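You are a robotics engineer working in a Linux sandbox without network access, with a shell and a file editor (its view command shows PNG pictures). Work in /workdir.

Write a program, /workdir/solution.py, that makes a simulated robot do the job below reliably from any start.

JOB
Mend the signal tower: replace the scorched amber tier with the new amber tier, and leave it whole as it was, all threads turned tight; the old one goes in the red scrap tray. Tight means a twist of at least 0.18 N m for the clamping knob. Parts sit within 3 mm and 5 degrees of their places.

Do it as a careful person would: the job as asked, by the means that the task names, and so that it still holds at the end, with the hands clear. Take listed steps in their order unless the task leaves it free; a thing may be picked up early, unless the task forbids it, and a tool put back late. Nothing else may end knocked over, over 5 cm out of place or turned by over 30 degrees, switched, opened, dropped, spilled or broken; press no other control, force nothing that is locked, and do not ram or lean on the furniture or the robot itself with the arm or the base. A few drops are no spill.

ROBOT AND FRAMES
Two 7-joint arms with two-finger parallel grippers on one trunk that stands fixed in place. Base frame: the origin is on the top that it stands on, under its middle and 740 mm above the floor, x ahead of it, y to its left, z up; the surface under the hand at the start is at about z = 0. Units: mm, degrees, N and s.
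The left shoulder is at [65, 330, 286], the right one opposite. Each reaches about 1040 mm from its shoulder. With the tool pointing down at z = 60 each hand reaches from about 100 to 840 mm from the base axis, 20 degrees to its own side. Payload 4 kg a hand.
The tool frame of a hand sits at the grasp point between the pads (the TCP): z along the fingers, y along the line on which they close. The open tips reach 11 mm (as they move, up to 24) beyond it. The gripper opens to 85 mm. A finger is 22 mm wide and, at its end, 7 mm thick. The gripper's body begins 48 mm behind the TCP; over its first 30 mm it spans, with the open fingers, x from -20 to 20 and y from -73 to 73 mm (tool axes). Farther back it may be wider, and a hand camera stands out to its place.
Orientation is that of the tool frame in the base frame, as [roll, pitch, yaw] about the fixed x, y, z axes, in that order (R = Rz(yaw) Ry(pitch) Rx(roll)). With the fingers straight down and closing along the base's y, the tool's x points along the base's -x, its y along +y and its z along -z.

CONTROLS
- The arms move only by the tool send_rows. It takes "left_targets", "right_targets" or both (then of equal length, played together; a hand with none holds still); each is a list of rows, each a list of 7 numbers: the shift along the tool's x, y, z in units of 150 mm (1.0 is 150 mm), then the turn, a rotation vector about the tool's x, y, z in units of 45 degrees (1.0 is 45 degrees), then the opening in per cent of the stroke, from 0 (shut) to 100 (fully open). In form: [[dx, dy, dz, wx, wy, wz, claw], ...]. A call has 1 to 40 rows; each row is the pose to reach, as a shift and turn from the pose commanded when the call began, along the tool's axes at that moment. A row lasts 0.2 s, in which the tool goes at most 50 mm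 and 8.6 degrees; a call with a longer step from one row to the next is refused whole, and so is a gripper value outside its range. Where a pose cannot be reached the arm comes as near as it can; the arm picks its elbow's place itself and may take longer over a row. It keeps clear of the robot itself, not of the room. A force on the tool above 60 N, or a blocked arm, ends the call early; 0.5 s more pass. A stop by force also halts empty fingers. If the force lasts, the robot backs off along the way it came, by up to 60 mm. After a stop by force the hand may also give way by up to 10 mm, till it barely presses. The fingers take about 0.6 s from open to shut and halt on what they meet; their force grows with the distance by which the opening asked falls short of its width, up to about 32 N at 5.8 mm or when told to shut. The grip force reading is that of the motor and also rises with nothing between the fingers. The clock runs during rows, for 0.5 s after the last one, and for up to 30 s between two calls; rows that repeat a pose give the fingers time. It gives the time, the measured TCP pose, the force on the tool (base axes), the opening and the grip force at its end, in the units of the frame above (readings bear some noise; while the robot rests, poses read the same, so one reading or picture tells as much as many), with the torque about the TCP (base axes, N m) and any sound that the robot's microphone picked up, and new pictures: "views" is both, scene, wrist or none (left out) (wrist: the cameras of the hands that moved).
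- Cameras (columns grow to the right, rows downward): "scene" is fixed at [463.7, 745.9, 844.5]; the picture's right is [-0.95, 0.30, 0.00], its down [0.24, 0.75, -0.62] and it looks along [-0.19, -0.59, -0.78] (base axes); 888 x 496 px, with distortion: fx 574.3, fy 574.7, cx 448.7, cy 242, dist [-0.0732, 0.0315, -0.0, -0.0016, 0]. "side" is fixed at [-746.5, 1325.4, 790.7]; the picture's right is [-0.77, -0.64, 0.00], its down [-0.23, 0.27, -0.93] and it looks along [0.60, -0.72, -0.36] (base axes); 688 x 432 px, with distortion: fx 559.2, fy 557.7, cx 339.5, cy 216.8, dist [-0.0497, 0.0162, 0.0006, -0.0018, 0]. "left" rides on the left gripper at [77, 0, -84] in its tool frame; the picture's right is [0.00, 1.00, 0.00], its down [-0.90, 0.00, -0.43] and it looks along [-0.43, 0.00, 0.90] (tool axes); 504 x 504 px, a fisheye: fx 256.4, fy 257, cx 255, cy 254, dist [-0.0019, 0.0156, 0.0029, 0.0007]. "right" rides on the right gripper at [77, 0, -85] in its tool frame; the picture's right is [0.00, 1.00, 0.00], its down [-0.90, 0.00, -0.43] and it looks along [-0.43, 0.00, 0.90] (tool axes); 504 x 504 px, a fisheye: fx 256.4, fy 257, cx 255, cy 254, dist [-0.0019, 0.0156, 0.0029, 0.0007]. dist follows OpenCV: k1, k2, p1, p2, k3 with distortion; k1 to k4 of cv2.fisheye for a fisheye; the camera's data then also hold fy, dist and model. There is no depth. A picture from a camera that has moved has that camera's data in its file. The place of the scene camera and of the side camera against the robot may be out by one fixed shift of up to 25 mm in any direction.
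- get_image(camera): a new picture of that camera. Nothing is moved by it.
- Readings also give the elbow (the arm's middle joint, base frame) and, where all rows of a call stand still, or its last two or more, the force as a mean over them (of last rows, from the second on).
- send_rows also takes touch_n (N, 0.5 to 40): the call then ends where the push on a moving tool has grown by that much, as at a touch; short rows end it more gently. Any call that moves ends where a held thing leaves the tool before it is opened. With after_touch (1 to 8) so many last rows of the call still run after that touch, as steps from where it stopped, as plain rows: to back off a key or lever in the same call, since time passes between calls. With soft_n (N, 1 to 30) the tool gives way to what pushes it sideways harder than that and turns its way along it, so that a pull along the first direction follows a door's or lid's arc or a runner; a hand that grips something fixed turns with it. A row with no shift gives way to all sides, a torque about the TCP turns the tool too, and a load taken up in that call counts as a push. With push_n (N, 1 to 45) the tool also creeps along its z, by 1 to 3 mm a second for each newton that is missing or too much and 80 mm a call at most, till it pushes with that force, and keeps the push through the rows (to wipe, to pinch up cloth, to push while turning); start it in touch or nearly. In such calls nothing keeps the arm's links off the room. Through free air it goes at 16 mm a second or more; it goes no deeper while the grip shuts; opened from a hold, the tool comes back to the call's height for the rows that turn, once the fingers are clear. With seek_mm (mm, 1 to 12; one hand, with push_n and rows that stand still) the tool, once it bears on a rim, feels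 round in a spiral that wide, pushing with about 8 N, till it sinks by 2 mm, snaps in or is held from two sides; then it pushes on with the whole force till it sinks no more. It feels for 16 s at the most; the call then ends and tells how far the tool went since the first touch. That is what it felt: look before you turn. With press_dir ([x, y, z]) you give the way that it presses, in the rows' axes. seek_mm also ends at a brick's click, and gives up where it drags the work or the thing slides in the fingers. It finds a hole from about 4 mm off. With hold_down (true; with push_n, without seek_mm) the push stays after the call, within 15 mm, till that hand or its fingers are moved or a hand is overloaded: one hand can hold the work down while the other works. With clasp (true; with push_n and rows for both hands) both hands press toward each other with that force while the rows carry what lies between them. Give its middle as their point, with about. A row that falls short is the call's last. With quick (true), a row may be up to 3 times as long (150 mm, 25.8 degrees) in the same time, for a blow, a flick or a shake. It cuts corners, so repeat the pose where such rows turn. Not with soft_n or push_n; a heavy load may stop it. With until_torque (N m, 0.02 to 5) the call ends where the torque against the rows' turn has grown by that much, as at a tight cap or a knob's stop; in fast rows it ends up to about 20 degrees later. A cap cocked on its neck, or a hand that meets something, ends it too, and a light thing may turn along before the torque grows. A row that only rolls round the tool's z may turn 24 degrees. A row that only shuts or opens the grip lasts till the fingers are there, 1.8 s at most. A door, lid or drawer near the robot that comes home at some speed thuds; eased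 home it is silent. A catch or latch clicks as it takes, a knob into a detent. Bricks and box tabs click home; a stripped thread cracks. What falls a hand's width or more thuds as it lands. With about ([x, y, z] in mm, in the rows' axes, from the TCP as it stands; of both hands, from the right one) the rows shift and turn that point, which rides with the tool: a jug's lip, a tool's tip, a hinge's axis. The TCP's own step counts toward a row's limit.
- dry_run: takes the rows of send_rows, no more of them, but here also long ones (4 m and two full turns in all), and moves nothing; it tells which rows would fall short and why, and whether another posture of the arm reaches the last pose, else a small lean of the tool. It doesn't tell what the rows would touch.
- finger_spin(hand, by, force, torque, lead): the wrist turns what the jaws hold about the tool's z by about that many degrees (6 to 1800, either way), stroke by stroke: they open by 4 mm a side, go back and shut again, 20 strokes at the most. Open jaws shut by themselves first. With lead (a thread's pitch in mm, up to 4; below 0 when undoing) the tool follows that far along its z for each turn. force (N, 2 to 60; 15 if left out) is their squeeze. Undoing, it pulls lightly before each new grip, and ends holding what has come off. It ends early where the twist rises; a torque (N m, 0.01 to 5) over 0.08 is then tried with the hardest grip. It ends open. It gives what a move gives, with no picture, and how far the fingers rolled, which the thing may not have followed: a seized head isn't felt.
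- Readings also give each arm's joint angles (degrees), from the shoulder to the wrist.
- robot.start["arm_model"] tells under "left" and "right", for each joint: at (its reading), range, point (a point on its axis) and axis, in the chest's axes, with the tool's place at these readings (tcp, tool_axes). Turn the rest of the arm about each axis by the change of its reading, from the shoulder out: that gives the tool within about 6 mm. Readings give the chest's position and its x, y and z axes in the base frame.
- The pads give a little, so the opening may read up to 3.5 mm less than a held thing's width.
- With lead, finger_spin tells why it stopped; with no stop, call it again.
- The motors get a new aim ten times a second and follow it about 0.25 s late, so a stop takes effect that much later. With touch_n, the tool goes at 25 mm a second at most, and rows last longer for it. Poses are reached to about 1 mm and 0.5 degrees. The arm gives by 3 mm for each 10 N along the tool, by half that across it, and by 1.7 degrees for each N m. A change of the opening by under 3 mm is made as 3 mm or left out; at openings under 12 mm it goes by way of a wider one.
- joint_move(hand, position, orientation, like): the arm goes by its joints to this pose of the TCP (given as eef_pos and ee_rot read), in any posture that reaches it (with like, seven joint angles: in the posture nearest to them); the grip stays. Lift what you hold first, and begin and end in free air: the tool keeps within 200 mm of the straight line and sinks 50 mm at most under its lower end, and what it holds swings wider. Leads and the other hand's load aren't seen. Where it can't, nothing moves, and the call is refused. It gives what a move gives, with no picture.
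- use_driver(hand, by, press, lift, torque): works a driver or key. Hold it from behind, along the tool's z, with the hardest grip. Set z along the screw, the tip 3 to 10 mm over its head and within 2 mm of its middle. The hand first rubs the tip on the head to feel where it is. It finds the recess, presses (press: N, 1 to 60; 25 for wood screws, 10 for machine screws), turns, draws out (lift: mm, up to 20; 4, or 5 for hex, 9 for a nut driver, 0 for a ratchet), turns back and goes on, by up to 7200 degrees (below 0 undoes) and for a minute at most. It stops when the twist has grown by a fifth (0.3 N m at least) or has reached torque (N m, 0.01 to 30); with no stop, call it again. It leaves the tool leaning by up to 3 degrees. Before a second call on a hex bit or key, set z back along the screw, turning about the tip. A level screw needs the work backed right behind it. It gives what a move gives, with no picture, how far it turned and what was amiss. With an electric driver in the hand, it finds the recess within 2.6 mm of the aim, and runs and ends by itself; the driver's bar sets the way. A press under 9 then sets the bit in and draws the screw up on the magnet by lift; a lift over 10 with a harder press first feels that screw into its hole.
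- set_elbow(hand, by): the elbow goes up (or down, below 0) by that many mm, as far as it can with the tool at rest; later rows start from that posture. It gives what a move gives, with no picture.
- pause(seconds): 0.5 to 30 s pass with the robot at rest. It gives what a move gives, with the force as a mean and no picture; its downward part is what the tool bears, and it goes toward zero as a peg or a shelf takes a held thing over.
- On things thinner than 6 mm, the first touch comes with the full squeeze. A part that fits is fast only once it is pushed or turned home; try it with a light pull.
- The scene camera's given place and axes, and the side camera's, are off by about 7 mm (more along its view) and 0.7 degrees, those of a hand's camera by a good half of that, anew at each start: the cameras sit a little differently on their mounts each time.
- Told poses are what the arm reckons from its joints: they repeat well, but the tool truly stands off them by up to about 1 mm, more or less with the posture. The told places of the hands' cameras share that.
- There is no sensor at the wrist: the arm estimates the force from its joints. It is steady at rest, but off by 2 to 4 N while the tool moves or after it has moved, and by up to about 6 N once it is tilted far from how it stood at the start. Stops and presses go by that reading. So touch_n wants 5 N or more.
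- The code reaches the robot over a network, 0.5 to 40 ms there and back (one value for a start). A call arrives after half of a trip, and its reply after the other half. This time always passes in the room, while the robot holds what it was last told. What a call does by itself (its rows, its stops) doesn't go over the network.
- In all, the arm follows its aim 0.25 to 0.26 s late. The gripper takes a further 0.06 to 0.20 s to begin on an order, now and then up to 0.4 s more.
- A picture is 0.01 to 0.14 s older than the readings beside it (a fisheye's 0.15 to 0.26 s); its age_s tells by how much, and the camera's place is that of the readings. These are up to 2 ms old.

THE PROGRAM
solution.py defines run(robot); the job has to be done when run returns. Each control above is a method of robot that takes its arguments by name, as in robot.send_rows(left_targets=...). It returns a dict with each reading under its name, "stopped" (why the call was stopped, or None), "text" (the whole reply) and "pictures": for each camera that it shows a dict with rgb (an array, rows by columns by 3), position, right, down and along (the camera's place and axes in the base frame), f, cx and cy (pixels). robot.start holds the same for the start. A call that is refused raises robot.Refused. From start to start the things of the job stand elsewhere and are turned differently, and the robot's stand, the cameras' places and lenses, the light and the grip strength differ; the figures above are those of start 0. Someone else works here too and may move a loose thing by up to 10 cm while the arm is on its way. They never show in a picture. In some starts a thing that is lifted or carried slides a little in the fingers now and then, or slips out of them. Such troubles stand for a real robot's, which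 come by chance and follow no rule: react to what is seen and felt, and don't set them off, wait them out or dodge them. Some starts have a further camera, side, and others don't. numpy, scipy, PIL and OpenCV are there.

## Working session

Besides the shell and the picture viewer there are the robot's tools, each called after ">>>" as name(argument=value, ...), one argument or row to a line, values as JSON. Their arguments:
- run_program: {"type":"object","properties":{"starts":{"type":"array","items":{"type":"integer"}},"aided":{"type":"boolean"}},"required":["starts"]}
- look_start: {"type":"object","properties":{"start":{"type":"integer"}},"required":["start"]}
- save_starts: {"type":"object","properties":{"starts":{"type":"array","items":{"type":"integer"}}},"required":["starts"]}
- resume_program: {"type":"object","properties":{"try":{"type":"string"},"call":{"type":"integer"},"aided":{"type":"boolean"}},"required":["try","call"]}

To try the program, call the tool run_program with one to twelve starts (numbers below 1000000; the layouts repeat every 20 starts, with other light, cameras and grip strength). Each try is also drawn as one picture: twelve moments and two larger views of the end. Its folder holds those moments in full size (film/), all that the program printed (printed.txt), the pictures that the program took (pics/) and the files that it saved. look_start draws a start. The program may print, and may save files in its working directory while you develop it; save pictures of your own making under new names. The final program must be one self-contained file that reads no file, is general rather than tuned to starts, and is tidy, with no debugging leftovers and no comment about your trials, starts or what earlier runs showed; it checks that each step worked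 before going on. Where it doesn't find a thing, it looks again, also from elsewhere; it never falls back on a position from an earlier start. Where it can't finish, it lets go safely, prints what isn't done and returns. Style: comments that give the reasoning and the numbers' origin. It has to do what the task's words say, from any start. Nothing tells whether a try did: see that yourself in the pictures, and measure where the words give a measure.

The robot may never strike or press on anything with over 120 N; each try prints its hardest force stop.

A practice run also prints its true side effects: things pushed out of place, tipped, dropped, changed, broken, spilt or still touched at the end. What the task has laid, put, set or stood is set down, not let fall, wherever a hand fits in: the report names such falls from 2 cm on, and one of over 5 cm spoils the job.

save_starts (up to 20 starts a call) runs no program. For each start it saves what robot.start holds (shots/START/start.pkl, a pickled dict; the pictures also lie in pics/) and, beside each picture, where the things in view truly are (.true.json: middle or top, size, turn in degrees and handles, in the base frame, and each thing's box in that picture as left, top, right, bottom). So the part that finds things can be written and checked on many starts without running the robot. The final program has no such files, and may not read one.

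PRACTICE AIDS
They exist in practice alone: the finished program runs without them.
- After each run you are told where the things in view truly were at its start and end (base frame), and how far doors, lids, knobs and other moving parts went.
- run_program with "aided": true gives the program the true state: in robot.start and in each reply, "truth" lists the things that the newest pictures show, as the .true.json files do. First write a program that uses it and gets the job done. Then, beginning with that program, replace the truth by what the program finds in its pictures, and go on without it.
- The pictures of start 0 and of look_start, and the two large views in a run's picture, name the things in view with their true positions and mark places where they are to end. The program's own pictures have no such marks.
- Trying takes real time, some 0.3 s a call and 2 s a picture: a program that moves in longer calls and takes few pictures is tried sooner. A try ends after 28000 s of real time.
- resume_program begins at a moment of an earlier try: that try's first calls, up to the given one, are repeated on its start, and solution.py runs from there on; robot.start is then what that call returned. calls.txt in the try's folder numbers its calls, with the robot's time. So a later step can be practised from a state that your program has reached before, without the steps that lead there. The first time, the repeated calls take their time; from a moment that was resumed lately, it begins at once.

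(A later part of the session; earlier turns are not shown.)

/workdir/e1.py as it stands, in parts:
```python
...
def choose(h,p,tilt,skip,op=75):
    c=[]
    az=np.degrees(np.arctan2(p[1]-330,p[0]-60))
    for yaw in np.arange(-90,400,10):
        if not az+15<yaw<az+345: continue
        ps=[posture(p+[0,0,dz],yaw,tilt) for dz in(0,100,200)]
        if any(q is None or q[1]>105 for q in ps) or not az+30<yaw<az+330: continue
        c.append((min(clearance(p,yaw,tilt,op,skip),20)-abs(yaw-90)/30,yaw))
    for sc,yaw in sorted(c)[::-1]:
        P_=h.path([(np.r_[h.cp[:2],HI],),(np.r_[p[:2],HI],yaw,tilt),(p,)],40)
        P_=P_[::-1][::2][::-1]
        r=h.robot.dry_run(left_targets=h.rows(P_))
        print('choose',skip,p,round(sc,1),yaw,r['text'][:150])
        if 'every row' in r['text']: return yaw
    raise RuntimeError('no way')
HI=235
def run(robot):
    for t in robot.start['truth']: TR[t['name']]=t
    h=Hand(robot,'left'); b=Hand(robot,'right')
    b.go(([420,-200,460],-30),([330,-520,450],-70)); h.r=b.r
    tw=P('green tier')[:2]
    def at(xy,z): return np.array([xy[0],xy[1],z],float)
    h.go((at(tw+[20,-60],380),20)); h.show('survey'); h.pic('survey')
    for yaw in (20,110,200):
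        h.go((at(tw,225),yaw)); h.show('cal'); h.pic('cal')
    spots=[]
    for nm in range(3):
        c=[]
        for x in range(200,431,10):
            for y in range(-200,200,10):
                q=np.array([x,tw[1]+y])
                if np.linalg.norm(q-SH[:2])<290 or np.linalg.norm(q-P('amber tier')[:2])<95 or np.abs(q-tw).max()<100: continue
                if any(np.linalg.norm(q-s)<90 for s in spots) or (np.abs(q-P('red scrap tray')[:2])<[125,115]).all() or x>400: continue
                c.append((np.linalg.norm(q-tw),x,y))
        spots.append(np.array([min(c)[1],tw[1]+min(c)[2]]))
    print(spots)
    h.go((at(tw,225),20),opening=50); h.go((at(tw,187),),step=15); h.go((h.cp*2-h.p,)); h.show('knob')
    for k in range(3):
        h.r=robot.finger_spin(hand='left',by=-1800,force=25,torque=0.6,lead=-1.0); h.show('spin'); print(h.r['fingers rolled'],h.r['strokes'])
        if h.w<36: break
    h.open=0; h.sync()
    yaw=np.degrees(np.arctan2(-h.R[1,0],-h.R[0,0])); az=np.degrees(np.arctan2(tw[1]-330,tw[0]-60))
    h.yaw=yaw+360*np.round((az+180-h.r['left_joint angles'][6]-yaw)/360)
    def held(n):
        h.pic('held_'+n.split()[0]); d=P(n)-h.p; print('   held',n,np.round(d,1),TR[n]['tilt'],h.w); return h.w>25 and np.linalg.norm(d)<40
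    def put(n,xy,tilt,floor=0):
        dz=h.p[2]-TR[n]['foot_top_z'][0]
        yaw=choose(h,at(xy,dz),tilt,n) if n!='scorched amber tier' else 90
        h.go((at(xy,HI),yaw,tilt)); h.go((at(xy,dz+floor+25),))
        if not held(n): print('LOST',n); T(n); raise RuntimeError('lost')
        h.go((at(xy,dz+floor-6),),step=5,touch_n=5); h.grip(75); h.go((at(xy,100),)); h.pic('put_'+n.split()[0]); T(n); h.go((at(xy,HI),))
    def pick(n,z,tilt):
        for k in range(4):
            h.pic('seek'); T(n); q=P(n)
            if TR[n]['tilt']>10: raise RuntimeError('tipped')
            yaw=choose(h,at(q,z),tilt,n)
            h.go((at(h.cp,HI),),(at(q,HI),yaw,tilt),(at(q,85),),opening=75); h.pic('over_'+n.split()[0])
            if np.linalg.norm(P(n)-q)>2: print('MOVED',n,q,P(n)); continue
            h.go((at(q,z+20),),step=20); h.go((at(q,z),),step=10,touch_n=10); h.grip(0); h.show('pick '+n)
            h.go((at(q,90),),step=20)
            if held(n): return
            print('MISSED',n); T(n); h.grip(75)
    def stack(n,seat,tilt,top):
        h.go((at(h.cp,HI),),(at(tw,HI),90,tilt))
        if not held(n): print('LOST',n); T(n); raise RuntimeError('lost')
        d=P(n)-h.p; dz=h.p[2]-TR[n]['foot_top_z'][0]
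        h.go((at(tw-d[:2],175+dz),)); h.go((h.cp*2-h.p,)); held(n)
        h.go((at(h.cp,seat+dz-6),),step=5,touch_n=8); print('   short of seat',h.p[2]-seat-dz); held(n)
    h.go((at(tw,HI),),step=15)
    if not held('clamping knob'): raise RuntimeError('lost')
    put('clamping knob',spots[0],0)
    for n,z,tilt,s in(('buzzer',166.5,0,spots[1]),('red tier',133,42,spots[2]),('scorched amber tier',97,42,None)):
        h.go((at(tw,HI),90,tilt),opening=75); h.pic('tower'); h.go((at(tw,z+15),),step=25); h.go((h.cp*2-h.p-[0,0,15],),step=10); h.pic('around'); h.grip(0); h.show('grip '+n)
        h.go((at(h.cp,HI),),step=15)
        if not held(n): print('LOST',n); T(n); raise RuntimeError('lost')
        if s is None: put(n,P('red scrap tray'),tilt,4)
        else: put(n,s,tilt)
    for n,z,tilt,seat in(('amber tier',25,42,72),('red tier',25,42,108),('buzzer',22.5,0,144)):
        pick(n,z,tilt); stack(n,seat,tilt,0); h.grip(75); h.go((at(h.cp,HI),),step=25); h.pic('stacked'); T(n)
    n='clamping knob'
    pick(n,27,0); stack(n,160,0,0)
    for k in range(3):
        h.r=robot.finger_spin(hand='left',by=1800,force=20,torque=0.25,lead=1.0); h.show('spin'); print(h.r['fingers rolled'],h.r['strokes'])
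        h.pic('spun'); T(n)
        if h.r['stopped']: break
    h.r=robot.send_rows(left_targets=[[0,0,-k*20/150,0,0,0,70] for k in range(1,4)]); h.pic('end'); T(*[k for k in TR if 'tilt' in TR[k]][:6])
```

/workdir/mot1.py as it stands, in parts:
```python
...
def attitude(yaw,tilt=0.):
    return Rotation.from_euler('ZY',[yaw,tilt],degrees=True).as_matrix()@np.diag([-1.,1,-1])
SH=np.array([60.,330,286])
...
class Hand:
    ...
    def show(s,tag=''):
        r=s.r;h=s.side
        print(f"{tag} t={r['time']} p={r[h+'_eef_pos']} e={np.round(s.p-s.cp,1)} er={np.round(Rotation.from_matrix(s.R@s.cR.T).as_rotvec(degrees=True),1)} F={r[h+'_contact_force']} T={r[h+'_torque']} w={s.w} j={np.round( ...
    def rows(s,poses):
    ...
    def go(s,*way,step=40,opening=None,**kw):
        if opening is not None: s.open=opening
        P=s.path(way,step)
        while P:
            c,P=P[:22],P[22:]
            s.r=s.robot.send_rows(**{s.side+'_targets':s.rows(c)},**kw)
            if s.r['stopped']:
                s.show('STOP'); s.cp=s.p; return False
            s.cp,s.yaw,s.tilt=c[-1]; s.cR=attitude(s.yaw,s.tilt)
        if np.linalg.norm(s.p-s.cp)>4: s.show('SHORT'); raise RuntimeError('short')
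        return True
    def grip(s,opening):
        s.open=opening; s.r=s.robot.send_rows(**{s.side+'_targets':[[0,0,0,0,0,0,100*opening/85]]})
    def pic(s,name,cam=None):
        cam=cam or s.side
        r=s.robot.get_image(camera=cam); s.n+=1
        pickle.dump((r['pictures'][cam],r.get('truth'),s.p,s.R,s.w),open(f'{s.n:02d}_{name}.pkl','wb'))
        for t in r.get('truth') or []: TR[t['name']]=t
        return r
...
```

>>> run_program(
  starts=[1,2,3,4],
  aided=true,
)

```text
start 1: the program crashed; ended at 22 s after 13 calls; force stops 0; side effects: none; picture: runs/006_start1/film.png
truly, at the start (base frame, mm): green tier middle [365.0, 230.0, 54.0], turned -90.0 degrees; amber tier middle [258.0, 121.0, 18.0], turned 45.0 degrees; red tier middle [365.0, 230.0, 126.0], turned -90.0 degrees; buzzer middle [365.0, 230.0, 152.0], turned -90.0 degrees; clamping knob middle [365.0, 230.0, 172.0], turned -90.0 degrees; scorched amber tier middle [365.0, 230.0, 90.0], turned -90.0 degrees; red scrap tray top [365.0, 420.0, 4.0], turned -90.0 degrees; scrap tray middle [365.0, 420.0, 15.0], turned -90.0 degrees; tower leaflet middle [613.0, 257.0, 133.0], turned -82.0 degrees
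truly, at the end (base frame, mm): green tier middle [365.0, 230.0, 54.0], turned -90.0 degrees; amber tier middle [258.0, 121.0, 18.0], turned 45.0 degrees; red tier middle [365.0, 230.0, 126.0], turned -90.0 degrees; buzzer middle [365.0, 230.0, 152.0], turned -90.0 degrees; clamping knob middle [365.0, 230.0, 172.0], turned -90.0 degrees; scorched amber tier middle [365.0, 230.0, 90.0], turned -90.0 degrees; red scrap tray top [365.0, 420.0, 4.0], turned -90.0 degrees; scrap tray middle [365.0, 420.0, 15.0], turned -90.0 degrees; tower leaflet middle [613.0, 257.0, 133.0], turned -82.0 degrees; blue plug middle [232.0, -115.0, 6.0], turned 179.0 degrees; red plug middle [308.0, -155.0, 6.0], turned 179.0 degrees
survey t=9.3 p=[385.0, 170.1, 379.9] e=[ 0.   0.1 -0.1] er=[ 0.1 -0.1  0.1] F=[-0.4, 1.4, -2.1] T=[-0.23, -0.13, -0.05] w=85.1 j=[  83   42  115   88  -40  108 -175] 
cal t=11.1 p=[364.9, 230.4, 225.0] e=[-0.1  0.4  0. ] er=[-0.1  0.1  0.1] F=[-0.6, 0.1, -0.5] T=[0.0, -0.15, -0.14] w=85.1 j=[  80   48  109  116  -44   85 -158] 
cal t=13.0 p=[364.5, 231.4, 224.7] e=[-0.5  1.4 -0.3] er=[  0.1  -0.1 -46.5] F=[-0.1, 1.5, -0.5] T=[-0.29, -0.07, 0.06] w=85.1 j=[  64   75  132  116  -54  118 -176] 
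cal t=13.8 p=[363.7, 232.1, 224.9] e=[-1.3  2.1 -0.1] er=[   0.2   -0.  -136.5] F=[0.0, 1.0, -0.8] T=[-0.22, -0.07, 0.1] w=85.1 j=[  64   74  132  116  -54  117 -175] 
[array([360., 130.]), array([360.,  40.]), array([230.,  30.])]
SHORT t=21.6 p=[361.4, 233.0, 187.2] e=[-5.   5.4 -0.5] er=[   0.4   -0.2 -136.4] F=[0.9, 0.4, -0.4] T=[-0.04, 0.19, 0.01] w=50.4 j=[ 80  30  89 122 -35  62 -37] 
Traceback (most recent call last):
  File "solution.py", line 111, in run
    h.go((at(tw,225),20),opening=50); h.go((at(tw,187),),step=15); h.go((h.cp*2-h.p,)); h.show('knob')
                                                                   ~~~~^^^^^^^^^^^^^^^
  File "solution.py", line 47, in go
    if np.linalg.norm(s.p-s.cp)>4: s.show('SHORT'); raise RuntimeError('short')
                                                    ^^^^^^^^^^^^^^^^^^^^^^^^^^^
RuntimeError: short

start 2: the program crashed; ended at 21 s after 13 calls; force stops 0; side effects: none; picture: runs/006_start2/film.png
truly, at the start (base frame, mm): green tier middle [365.0, 180.0, 54.0], turned -90.0 degrees; amber tier middle [253.0, 61.0, 18.0], turned 160.0 degrees; red tier middle [365.0, 180.0, 126.0], turned -90.0 degrees; buzzer middle [365.0, 180.0, 152.0], turned -90.0 degrees; clamping knob middle [365.0, 180.0, 172.0], turned -90.0 degrees; scorched amber tier middle [365.0, 180.0, 90.0], turned -90.0 degrees; red scrap tray top [365.0, 370.0, 4.0], turned -90.0 degrees; tower leaflet middle [617.0, 283.0, 133.0], turned -101.0 degrees; scrap tray middle [365.0, 370.0, 15.0], turned -90.0 degrees; red tape gun middle [304.0, 704.0, 29.0], turned 10.0 degrees
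truly, at the end (base frame, mm): green tier middle [365.0, 180.0, 54.0], turned -90.0 degrees; amber tier middle [253.0, 61.0, 18.0], turned 160.0 degrees; red tier middle [365.0, 180.0, 126.0], turned -90.0 degrees; buzzer middle [365.0, 180.0, 152.0], turned -90.0 degrees; clamping knob middle [365.0, 180.0, 172.0], turned -90.0 degrees; scorched amber tier middle [365.0, 180.0, 90.0], turned -90.0 degrees; red scrap tray top [365.0, 370.0, 4.0], turned -90.0 degrees; scrap tray middle [365.0, 370.0, 15.0], turned -90.0 degrees; tower leaflet middle [617.0, 283.0, 133.0], turned -101.0 degrees; blue plug middle [232.0, -165.0, 6.0], turned 179.0 degrees; red plug middle [308.0, -205.0, 6.0], turned 179.0 degrees
survey t=9.0 p=[384.1, 119.7, 379.8] e=[-0.9 -0.3 -0.2] er=[ 0.1 -0.1 -0.2] F=[-1.0, -1.0, -1.1] T=[-0.03, 0.03, 0.15] w=85.1 j=[  81   51  121   84  -48  117 -175] 
cal t=10.5 p=[365.3, 180.2, 225.3] e=[0.3 0.2 0.3] er=[-0.2  0.  -0.1] F=[0.1, -1.5, 0.6] T=[0.13, -0.11, 0.19] w=85.1 j=[  81   59  115  114  -51   98 -157] 
cal t=12.1 p=[365.0, 180.5, 225.0] e=[0.  0.5 0. ] er=[ -0.1  -0.2 -58.5] F=[-0.5, -3.0, -0.2] T=[0.52, -0.07, 0.13] w=85.1 j=[  71   74  130  114  -56  117 -176] 
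cal t=12.8 p=[364.5, 181.4, 225.0] e=[-0.5  1.4  0. ] er=[-1.000e-01 -4.000e-01 -1.485e+02] F=[0.1, -3.4, -0.7] T=[0.53, -0.04, 0.16] w=85.1 j=[  71   74  130  114  -56  117 -175] 
[array([360.,  80.]), array([360., -10.]), array([200., -20.])]
SHORT t=20.6 p=[363.6, 183.2, 187.1] e=[-1.5  4.8 -0.1] er=[-1.000e-01 -4.000e-01 -1.481e+02] F=[0.4, -1.9, -1.8] T=[0.3, 0.11, 0.2] w=50.4 j=[ 84  33  86 118 -37  64 -33] 
Traceback (most recent call last):
  File "solution.py", line 111, in run
    h.go((at(tw,225),20),opening=50); h.go((at(tw,187),),step=15); h.go((h.cp*2-h.p,)); h.show('knob')
                                                                   ~~~~^^^^^^^^^^^^^^^
  File "solution.py", line 47, in go
    if np.linalg.norm(s.p-s.cp)>4: s.show('SHORT'); raise RuntimeError('short')
                                                    ^^^^^^^^^^^^^^^^^^^^^^^^^^^
RuntimeError: short

start 3: the program crashed; ended at 21 s after 13 calls; force stops 0; side effects: none; picture: runs/006_start3/film.png
truly, at the start (base frame, mm): green tier middle [365.0, 280.0, 54.0], turned -90.0 degrees; amber tier middle [410.0, 139.0, 18.0], turned -81.0 degrees; red tier middle [365.0, 280.0, 126.0], turned -90.0 degrees; buzzer middle [365.0, 280.0, 152.0], turned -90.0 degrees; clamping knob middle [365.0, 280.0, 172.0], turned -90.0 degrees; scorched amber tier middle [365.0, 280.0, 90.0], turned -90.0 degrees; red scrap tray top [365.0, 470.0, 4.0], turned -90.0 degrees; scrap tray middle [365.0, 470.0, 15.0], turned -90.0 degrees; tower leaflet middle [667.0, 308.0, 133.0], turned -92.0 degrees
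truly, at the end (base frame, mm): green tier middle [365.0, 280.0, 54.0], turned -90.0 degrees; amber tier middle [410.0, 139.0, 18.0], turned -81.0 degrees; red tier middle [365.0, 280.0, 126.0], turned -90.0 degrees; buzzer middle [365.0, 280.0, 152.0], turned -90.0 degrees; clamping knob middle [365.0, 280.0, 172.0], turned -90.0 degrees; scorched amber tier middle [365.0, 280.0, 90.0], turned -90.0 degrees; red scrap tray top [365.0, 470.0, 4.0], turned -90.0 degrees; scrap tray middle [365.0, 470.0, 15.0], turned -90.0 degrees; tower leaflet middle [667.0, 308.0, 133.0], turned -92.0 degrees; blue plug middle [232.0, -65.0, 6.0], turned 179.0 degrees; red plug middle [308.0, -105.0, 6.0], turned 179.0 degrees
survey t=8.5 p=[385.2, 220.0, 380.1] e=[0.2 0.  0.1] er=[ 0.5 -0.1 -0.1] F=[1.1, 1.0, 0.5] T=[-0.28, 0.11, 0.01] w=85.1 j=[  84   34  111   90  -32  101 -175] 
cal t=10.1 p=[364.4, 280.1, 224.2] e=[-0.6  0.1 -0.8] er=[-0.1  0.2 -0.1] F=[1.0, 0.0, 0.0] T=[-0.09, 0.01, -0.01] w=85.1 j=[  74   43  108  118  -41   80 -152] 
cal t=12.3 p=[364.2, 281.2, 224.6] e=[-0.8  1.2 -0.4] er=[ -0.    0.  -35.7] F=[-0.8, 1.0, -0.6] T=[-0.24, -0.25, 0.02] w=85.1 j=[  55   75  134  118  -52  117 -175] 
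cal t=13.1 p=[363.4, 281.9, 224.7] e=[-1.6  1.9 -0.3] er=[-1.000e-01 -1.000e-01 -1.252e+02] F=[-0.6, 0.3, 0.0] T=[-0.1, -0.2, 0.05] w=85.1 j=[  55   74  134  118  -52  117 -176] 
[array([320., 180.]), array([320.,  90.]), array([230.,  90.])]
SHORT t=20.9 p=[362.1, 281.4, 187.8] e=[-4.5  2.9 -0.8] er=[-1.000e-01 -3.000e-01 -1.252e+02] F=[1.1, 1.1, 0.0] T=[-0.19, 0.12, -0.01] w=50.4 j=[ 73  29  90 123 -34  61 -41] 
Traceback (most recent call last):
  File "solution.py", line 111, in run
    h.go((at(tw,225),20),opening=50); h.go((at(tw,187),),step=15); h.go((h.cp*2-h.p,)); h.show('knob')
                                                                   ~~~~^^^^^^^^^^^^^^^
  File "solution.py", line 47, in go
    if np.linalg.norm(s.p-s.cp)>4: s.show('SHORT'); raise RuntimeError('short')
                                                    ^^^^^^^^^^^^^^^^^^^^^^^^^^^
RuntimeError: short

start 4: the program ran to its end; ended at 576 s after 179 calls; force stops 0; side effects: none; picture: runs/006_start4/film.png
truly, at the start (base frame, mm): green tier middle [365.0, 180.0, 54.0], turned -90.0 degrees; amber tier middle [296.0, 18.0, 18.0], turned -119.0 degrees; red tier middle [365.0, 180.0, 126.0], turned -90.0 degrees; buzzer middle [365.0, 180.0, 152.0], turned -90.0 degrees; clamping knob middle [365.0, 180.0, 172.0], turned -90.0 degrees; scorched amber tier middle [365.0, 180.0, 90.0], turned -90.0 degrees; red scrap tray top [365.0, 370.0, 4.0], turned -90.0 degrees; scrap tray middle [365.0, 370.0, 15.0], turned -90.0 degrees; tower leaflet middle [571.0, 283.0, 133.0], turned -90.0 degrees; red tape gun middle [304.0, 704.0, 29.0], turned 10.0 degrees
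truly, at the end (base frame, mm): green tier middle [365.0, 180.0, 54.0], turned -90.0 degrees; amber tier middle [366.0, 180.0, 90.0], turned -39.0 degrees; red tier middle [366.0, 180.0, 126.0], turned -100.0 degrees; buzzer middle [365.0, 180.0, 152.0], turned -90.0 degrees; clamping knob middle [365.0, 180.0, 172.0], turned -119.0 degrees; scorched amber tier middle [364.0, 371.0, 22.0], turned -90.0 degrees; red scrap tray top [365.0, 370.0, 4.0], turned -90.0 degrees; tower leaflet middle [571.0, 283.0, 133.0], turned -90.0 degrees; scrap tray middle [365.0, 370.0, 15.0], turned -90.0 degrees; blue plug middle [232.0, -165.0, 6.0], turned 180.0 degrees
=[0.2, -2.3, 2.2] T=[0.45, 0.08, 0.01] w=56.1 j=[ 40  33  -8 136  19  12  44] 
   held buzzer [  0.4  -0.2 -15.6] 0 56.1
   held buzzer [ -0.3   0.  -14.8] 0 56.1
   held buzzer [  0.   -0.8 -15. ] 0 56.1
STOP t=370.5 p=[365.0, 179.7, 167.1] e=[  0.1   0.2 -31. ] er=[-0.1  0.1  0.1] F=[1.8, -1.6, -0.7] T=[0.33, 0.31, 0.06] w=56.1 j=[ 17  16 -11 118   4  47  60] stopped in row 8 (left hand): the force on the tool changed by as much as was asked; the commanded pose now lies on the row's line, as far along as the tool got
   short of seat 0.29999999999998295
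   held buzzer [  0.    0.3 -15.1] 0 56.1
   TRUE buzzer [365.0, 180.0, 152.0] -90.0 0
   TRUE clamping knob [370.0, 79.0, 13.0] -96.0 0
choose clamping knob [370.  79.  27.] 15.1 90 every row is in reach
pick clamping knob t=379.1 p=[370.0, 79.3, 27.0] e=[0.  0.3 0. ] er=[-0.   0.1  0.1] F=[-1.4, -0.7, 0.6] T=[0.28, -0.23, 0.05] w=31.5 j=[ 32  39 -10 115  13  27  39] 
   held clamping knob [  0.3  -0.2 -13.9] 0 31.5
   held clamping knob [ -0.3   0.4 -13.9] 0 31.5
   held clamping knob [ -0.1  -0.1 -13.7] 0 31.5
STOP t=385.3 p=[364.8, 179.9, 192.9] e=[-0.7  1.4 -9.1] er=[-0.1  0.2  0.1] F=[0.3, -1.3, 1.4] T=[0.32, 0.13, 0.04] w=31.5 j=[ 15  13 -12 115   3  52  60] stopped in row 4 (left hand): the force on the tool changed by as much as was asked; the commanded pose now lies on the row's line, as far along as the tool got
   short of seat 6.0
   held clamping knob [  0.2   0.1 -14.9] 0 31.5
spin t=449.8 p=[364.1, 181.2, 190.5] e=[-0.7  1.3 -2.4] er=[   1.     0.4 -170.2] F=[-0.3, -1.6, -0.4] T=[0.51, -0.11, -0.05] w=46.0 j=[-27  50 -95 115  52  78 175] 
890.0 6
   TRUE clamping knob [365.0, 180.0, 176.0] 94.0 0
spin t=510.4 p=[365.0, 180.5, 189.4] e=[ 0.2  0.6 -3.5] er=[-1.000e-01 -3.000e-01 -1.702e+02] F=[-0.3, 0.2, -0.6] T=[0.05, -0.02, -0.06] w=46.8 j=[-27  51 -95 114  52  79 175] 
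720.0 5
   TRUE clamping knob [365.0, 180.0, 174.0] 93.0 0
spin t=574.5 p=[364.9, 180.1, 187.8] e=[ 0.1  0.2 -5.1] er=[ -1.1   0.5 -21.5] F=[0.1, 1.1, -1.3] T=[-0.05, 0.01, -0.06] w=46.8 j=[-17  22 -54 114  20  54  64] the twist at the wrist rose to the torque asked for
553.0 6
   TRUE clamping knob [365.0, 180.0, 172.0] -119.0 0
   TRUE green tier [365.0, 180.0, 54.0] -90.0 0
   TRUE amber tier [366.0, 180.0, 90.0] -39.0 0
   TRUE red tier [366.0, 180.0, 126.0] -100.0 0
   TRUE buzzer [365.0, 180.0, 152.0] -90.0 0
   TRUE clamping knob [365.0, 180.0, 172.0] -119.0 0
   TRUE scorched amber tier [364.0, 371.0, 22.0] -90.0 0
```

```bash
cd /workdir; ls -d runs/*; ls -l --time-style=full-iso runs/*/film.png | tail -4
```

```text
runs/002_start0
runs/003_start0
runs/004_start0
runs/005_start0
runs/006_start1
runs/006_start2
runs/006_start3
runs/006_start4
-rw-r--r-- 1 agent agent  909727 1970-01-01 00:00:00.000000000 +0000 runs/006_start1/film.png
-rw-r--r-- 1 agent agent  949169 1970-01-01 00:00:00.000000000 +0000 runs/006_start2/film.png
-rw-r--r-- 1 agent agent  961435 1970-01-01 00:00:00.000000000 +0000 runs/006_start3/film.png
-rw-r--r-- 1 agent agent 1148948 1970-01-01 00:00:00.000000000 +0000 runs/006_start4/film.png
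```

```bash
cd /workdir; head -52 runs/006_start4/printed.txt | cut -c1-175 | sed 's/stopped in row.*//'; for s in 1 2 3 4; do python3 -c "
import pickle;d=pickle.load(open('shots/$s/start.pkl','rb'));print(d['left_joint angles'],d['right_joint angles'])"; done
```

```text
survey t=9.4 p=[384.4, 119.6, 379.3] e=[-0.6 -0.4 -0.7] er=[0.3 0.  0. ] F=[0.1, 0.4, 1.2] T=[0.03, 0.07, 0.1] w=85.3 j=[  81   51  121   84  -48  118 -176] 
cal t=11.1 p=[364.9, 180.6, 224.5] e=[-0.1  0.6 -0.5] er=[-0.2  0.2 -0.1] F=[-1.4, -2.8, 1.3] T=[0.54, -0.25, -0.05] w=85.3 j=[  81   59  115  114  -51   98 -157] 
cal t=12.7 p=[364.8, 180.1, 224.3] e=[-0.2  0.1 -0.7] er=[  0.1   0.2 -58.7] F=[0.4, -1.4, -0.7] T=[0.26, 0.11, 0.03] w=85.3 j=[  72   75  130  113  -56  118 -176] 
cal t=13.5 p=[364.6, 181.0, 224.3] e=[-0.4  1.  -0.7] er=[   0.2   -0.2 -148.4] F=[-1.6, -0.5, -1.0] T=[0.12, -0.27, 0.05] w=85.3 j=[  72   74  130  114  -56  117 -175] 
[array([370.,  80.]), array([260., 120.]), array([390., -10.])]
knob t=21.3 p=[363.5, 182.0, 187.6] e=[-1.8  3.2 -0.1] er=[  -0.    -0.2 -148.2] F=[-0.5, -0.5, 1.1] T=[0.28, -0.09, 0.01] w=50.4 j=[ 84  33  86 118 -37  65 -33] 
spin t=98.0 p=[365.0, 180.4, 190.6] e=[-0.3  1.6  2.9] er=[ 1.2 -0.2 11.3] F=[0.2, -1.4, -1.2] T=[0.2, 0.14, -0.09] w=46.8 j=[  84   53  104  117  -50   84 -176] 
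-880.0 6
spin t=170.7 p=[364.8, 180.5, 193.3] e=[-0.5  1.7  5.6] er=[ 0.9 -0.1 11.7] F=[-0.1, -0.7, -0.5] T=[0.25, 0.01, -0.07] w=46.0 j=[  84   53  106  117  -50   85 -175] 
-720.0 5
spin t=240.1 p=[364.9, 180.0, 201.4] e=[-0.4  1.2 13.7] er=[ 0.2 -0.1 11.8] F=[0.0, -0.8, -1.4] T=[0.19, 0.13, -0.2] w=31.5 j=[  82   56  110  116  -52   90 -172] it has come 
-720.0 5
   held clamping knob [  0.5   0.1 -17.4] 2 31.5
choose clamping knob [370.   80.   30.4] 14.1 90 left hand would fall short: row 13, 14, 15, 16, 17, 18, 19, 20, 21, 22, 23, 24 (row 13: joint 6, 7 at its end (1 is at the sho
choose clamping knob [370.   80.   30.4] 13.8 100 left hand would fall short: row 13, 14, 15, 16, 17, 18, 19, 20, 21, 22, 23 (row 13: joint 6, 7 at its end (1 is at the should
choose clamping knob [370.   80.   30.4] 13.8 80 left hand would fall short: row 14, 15, 16, 17, 18, 19, 20, 21, 22, 23, 24, 25 (row 14: joint 6, 7 at its end (1 is at the sho
choose clamping knob [370.   80.   30.4] 13.5 110 left hand would fall short: row 14, 15, 16, 17, 18, 19, 20, 21, 22, 23 (row 14: joint 6, 7 at its end (1 is at the shoulder);
choose clamping knob [370.   80.   30.4] 13.5 70 left hand would fall short: row 13, 14, 15, 16, 17, 18, 19, 20, 21, 22, 23, 24, 25 (row 13: joint 6, 7 at its end (1 is at the
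choose clamping knob [370.   80.   30.4] 12.2 120 left hand would fall short: row 13, 14, 15, 16, 17, 18, 19, 20, 21, 22 (row 13: joint 6, 7 at its end (1 is at the shoulder);
choose clamping knob [370.   80.   30.4] 9.2 60 left hand would fall short: row 13, 14, 15, 16, 17, 18, 19, 20, 21, 22, 23, 24, 25, 26 (row 13: joint 6, 7 at its end (1 is at 
choose clamping knob [370.   80.   30.4] 6.6 130 left hand would fall short: row 13, 14, 15, 16, 17, 18, 19, 20, 21 (row 13: joint 6, 7 at its end (1 is at the shoulder); shor
choose clamping knob [370.   80.   30.4] 4.0 50 left hand would fall short: row 14, 15, 16, 17, 18, 19, 20, 21, 22, 23, 24, 25, 26, 27 (row 14: joint 6, 7 at its end (1 is at 
choose clamping knob [370.   80.   30.4] 2.3 140 left hand would fall short: row 14, 15, 16, 17, 18, 19, 20, 21 (row 14: joint 6, 7 at its end (1 is at the shoulder); short by
choose clamping knob [370.   80.   30.4] 1.1 40 left hand would fall short: row 13, 14, 15, 16, 17, 18, 19, 20, 21, 22, 23, 24, 25, 26, 27 (row 13: joint 6, 7 at its end (1 is
choose clamping knob [370.   80.   30.4] -0.4 150 left hand would fall short: row 13, 14, 15, 16, 17, 18, 19, 20 (row 13: joint 6, 7 at its end (1 is at the shoulder); short b
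choose clamping knob [370.   80.   30.4] -4.8 30 left hand would fall short: row 13, 14, 15, 16, 17, 18, 19, 20, 21, 22, 23, 24, 25, 28 (row 13: joint 6, 7 at its end (1 is at
choose clamping knob [370.   80.   30.4] -6.8 210 left hand would fall short: row 13, 14, 15, 16 (row 13: joint 6, 7 at its end (1 is at the shoulder); short by 5.0 mm and 181
choose clamping knob [370.   80.   30.4] -8.1 160 left hand would fall short: row 13, 14, 15, 16, 17, 18, 19 (row 13: joint 6, 7 at its end (1 is at the shoulder); short by 4.
choose clamping knob [370.   80.   30.4] -11.4 20 left hand would fall short: row 14, 15, 16, 17, 18, 19, 20, 21, 22, 23, 24, 25 (row 14: joint 6, 7 at its end (1 is at the sh
choose clamping knob [370.   80.   30.4] -12.8 200 left hand would fall short: row 14, 15, 16, 17 (row 14: joint 6, 7 at its end (1 is at the shoulder); short by 5.0 mm and 17
choose clamping knob [370.   80.   30.4] -13.8 170 left hand would fall short: row 14, 15, 16, 17, 18, 19 (row 14: joint 6, 7 at its end (1 is at the shoulder); short by 5.0 m
choose clamping knob [370.   80.   30.4] -15.7 10 left hand would fall short: row 13, 14, 15, 16, 17, 18, 19, 20, 21, 22, 23, 24, 25 (row 13: joint 6, 7 at its end (1 is at th
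choose clamping knob [370.   80.   30.4] -16.3 190 left hand would fall short: row 13, 14, 15, 16, 17 (row 13: joint 6, 7 at its end (1 is at the shoulder); short by 6.0 mm an
choose clamping knob [370.   80.   30.4] -16.4 220 every row is in reach
   held clamping knob [  0.4  -0.5 -17. ] 1 31.5
STOP t=251.3 p=[370.6, 80.5, 30.4] e=[  0.6   0.5 -25. ] er=[0.1 0.1 0.3] F=[-1.0, -2.1, 0.1] T=[0.41, -0.21, 0.02] w=31.5 j=[ 70  45  47 117 -51  41 -30] 
   TRUE clamping knob [370.0, 79.0, 13.0] -96.0 0
grip buzzer t=262.9 p=[365.0, 179.8, 167.4] e=[-0.4 -0.5  0.2] er=[-0.1 -0.   0. ] F=[-0.9, -0.9, -0.1] T=[0.33, -0.02, 0.17] w=56.1 j=[ 57  17  39 119 -15  48  81] 
   held buzzer [  0.3   0.5 -15.8] 0 56.1
choose buzzer [260.  120.   23.8] 19.2 70 every row is in reach
   held buzzer [ -0.2   0.4 -15.7] 0 56.1
STOP t=269.6 p=[258.9, 119.5, 23.7] e=[ -1.1  -0.5 -25.1] er=[-0.1  0.1  0.3] F=[1.2, 0.4, 1.1] T=[0.02, 0.32, 0.02] w=56.1 j=[ 55  33  11 136 -28  13  92] 
   TRUE buzzer [260.0, 119.0, 8.0] -110.0 0
grip red tier t=278.9 p=[364.9, 180.2, 133.2] e=[ 0.4  0.2 -0.4] er=[ 0.  -0.1  0.2] F=[-1.3, -1.8, 2.2] T=[0.35, -0.19, 0.25] w=55.6 j=[ 19  32  40 132 -68  68 164] 
   held red tier [ 0.7 -0.1 -7.1] 0 55.6
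choose red tier [390.  -10.   25.1] 13.0 130 every row is in reach
   held red tier [ 0.6 -0.1 -7.7] 0 55.6
STOP t=287.6 p=[391.5, -11.0, 25.2] e=[  1.5  -1.  -24.9] er=[-0.1 -0.1  0.1] F=[0.0, -2.5, 1.8] T=[0.22, 0.0, 0.12] w=55.6 j=[  73   56   42  141 -149   61  142] stopped in r
   TRUE red tier [391.0, -11.0, 18.0] -50.0 0
grip scorched amber tier t=298.3 p=[364.9, 180.0, 97.2] e=[-1.4  1.3 -0.7] er=[-0.1  0.3  0. ] F=[0.0, -3.6, 1.8] T=[0.48, 0.01, 0.1] w=55.6 j=[ 16  39  38 133 -73  68 171] 
   held scorched amber tier [ 0.1 -0.6 -7.3] 0 55.6
   held scorched amber tier [ 0.4 -0.1 -6.9] 0 55.6
[-5.3, 4.6, 17.8, 89.9, -1.4, 85.8, -156.9] [48.7, 25.1, -0.4, 48.7, 0.2, 106.2, 131.0]
[1.9, 7.3, 33.5, 89.8, -4.1, 84.1, -148.2] [46.9, 37.7, 1.5, 46.9, -1.1, 95.6, 134.3]
[-1.2, 10.1, 36.3, 85.5, -6.0, 86.4, -142.6] [48.1, 24.6, -0.3, 48.2, 0.1, 107.2, 131.6]
[-7.5, 1.7, 15.4, 91.4, -0.4, 87.1, -157.1] [43.7, 34.9, 0.7, 42.8, -0.4, 102.3, 136.8]
```

```bash
cd /workdir
python3 - <<'EOF'
s=open('e1.py').read()
s=s.replace("for yaw in np.arange(-90,400,10):\n        if not az+15<yaw<az+345: continue","for yaw in np.arange(-450,90,10):\n        if not az-345<yaw<az-5: continue")
s=s.replace(" or not az+30<yaw<az+330: continue",": continue")
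s=s.replace("abs(yaw-90)/30","abs(yaw+90)/30")
s=s.replace("print('choose',skip,p,round(sc,1),yaw,r['text'][:150])","print('choose',skip,p,round(sc,1),yaw,r['text'][:30])")
s=s.replace("""    h.go((at(tw+[20,-60],380),20)); h.show('survey'); h.pic('survey')
    for yaw in (20,110,200):""","""    reset(h,at(tw+[0,-60],380),-90); h.show('survey'); h.pic('survey')
    for yaw in (-70,-160,-250):""")
s=s.replace("h.go((at(tw,225),20),opening=50)","h.go((at(tw,225),-200),opening=50)")
s=s.replace("h.yaw=yaw+360*np.round((az+180-","h.yaw=yaw+360*np.round((az-180-")
s=s.replace("yaw=choose(h,at(xy,dz),tilt,n) if n!='scorched amber tier' else 90","yaw=choose(h,at(xy,dz),tilt,n)")
s=s.replace("(at(tw,HI),90,tilt)","(at(tw,HI),-90,tilt)")
s=s.replace("('red tier',133,42,spots[2])","('red tier',135,0,spots[2])").replace("('red tier',25,42,108)","('red tier',27,0,108)")
s=s.replace("    put('clamping knob',spots[0],0)","    h.go((at(tw,HI),-90,0)); h.show('before elbow'); h.r=robot.set_elbow(hand='left',by=200); h.show('elbow')\n    put('clamping knob',spots[0],0)")
s=s.replace("""    for k in range(3):
        h.r=robot.finger_spin(hand='left',by=1800""","""    for k in range(0):
        h.r=robot.finger_spin(hand='left',by=1800""")
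s=s.replace("HI=235","""HI=235
def reset(h,p,yaw):
    d=p+[0,0,309.5]-SH; L=np.linalg.norm(d); az=np.degrees(np.arctan2(d[1],d[0]))
    j4=np.degrees(np.arccos((L*L-421**2-314**2)/(2*421*314)))
    j2=np.degrees(np.arccos(d[2]/L)-np.arccos((421**2+L*L-314**2)/(2*421*L)))
    like=[-az,j2,0,j4,0,180-j2-j4,-180-(yaw-az)]; print(np.round(like))
    h.r=h.robot.joint_move(hand='left',position=list(map(float,p)),orientation=[180.,0.,float(yaw+180)],like=list(map(float,like)))
    h.cp,h.yaw,h.tilt=p,yaw,0.; h.cR=attitude(yaw,0)
""")
s=s.replace("h.grip(0); h.show('pick '+n)","h.grip(0); h.show('pick '+n)")
open('e1.py','w').write(s)
s=open('mot1.py').read()
s=s.replace("{r['stopped'] or ''}","{(r['stopped'] or '')[:90]}")
s=s.replace("s.show('STOP'); s.cp=s.p; return False","s.show('STOP'); u=c[-1][0]-s.cp; s.cp=s.cp+u*((s.p-s.cp)@u)/(u@u); return False")
open('mot1.py','w').write(s)
EOF
cat mot1.py e1.py > solution.py
```

```text
(no output)
```

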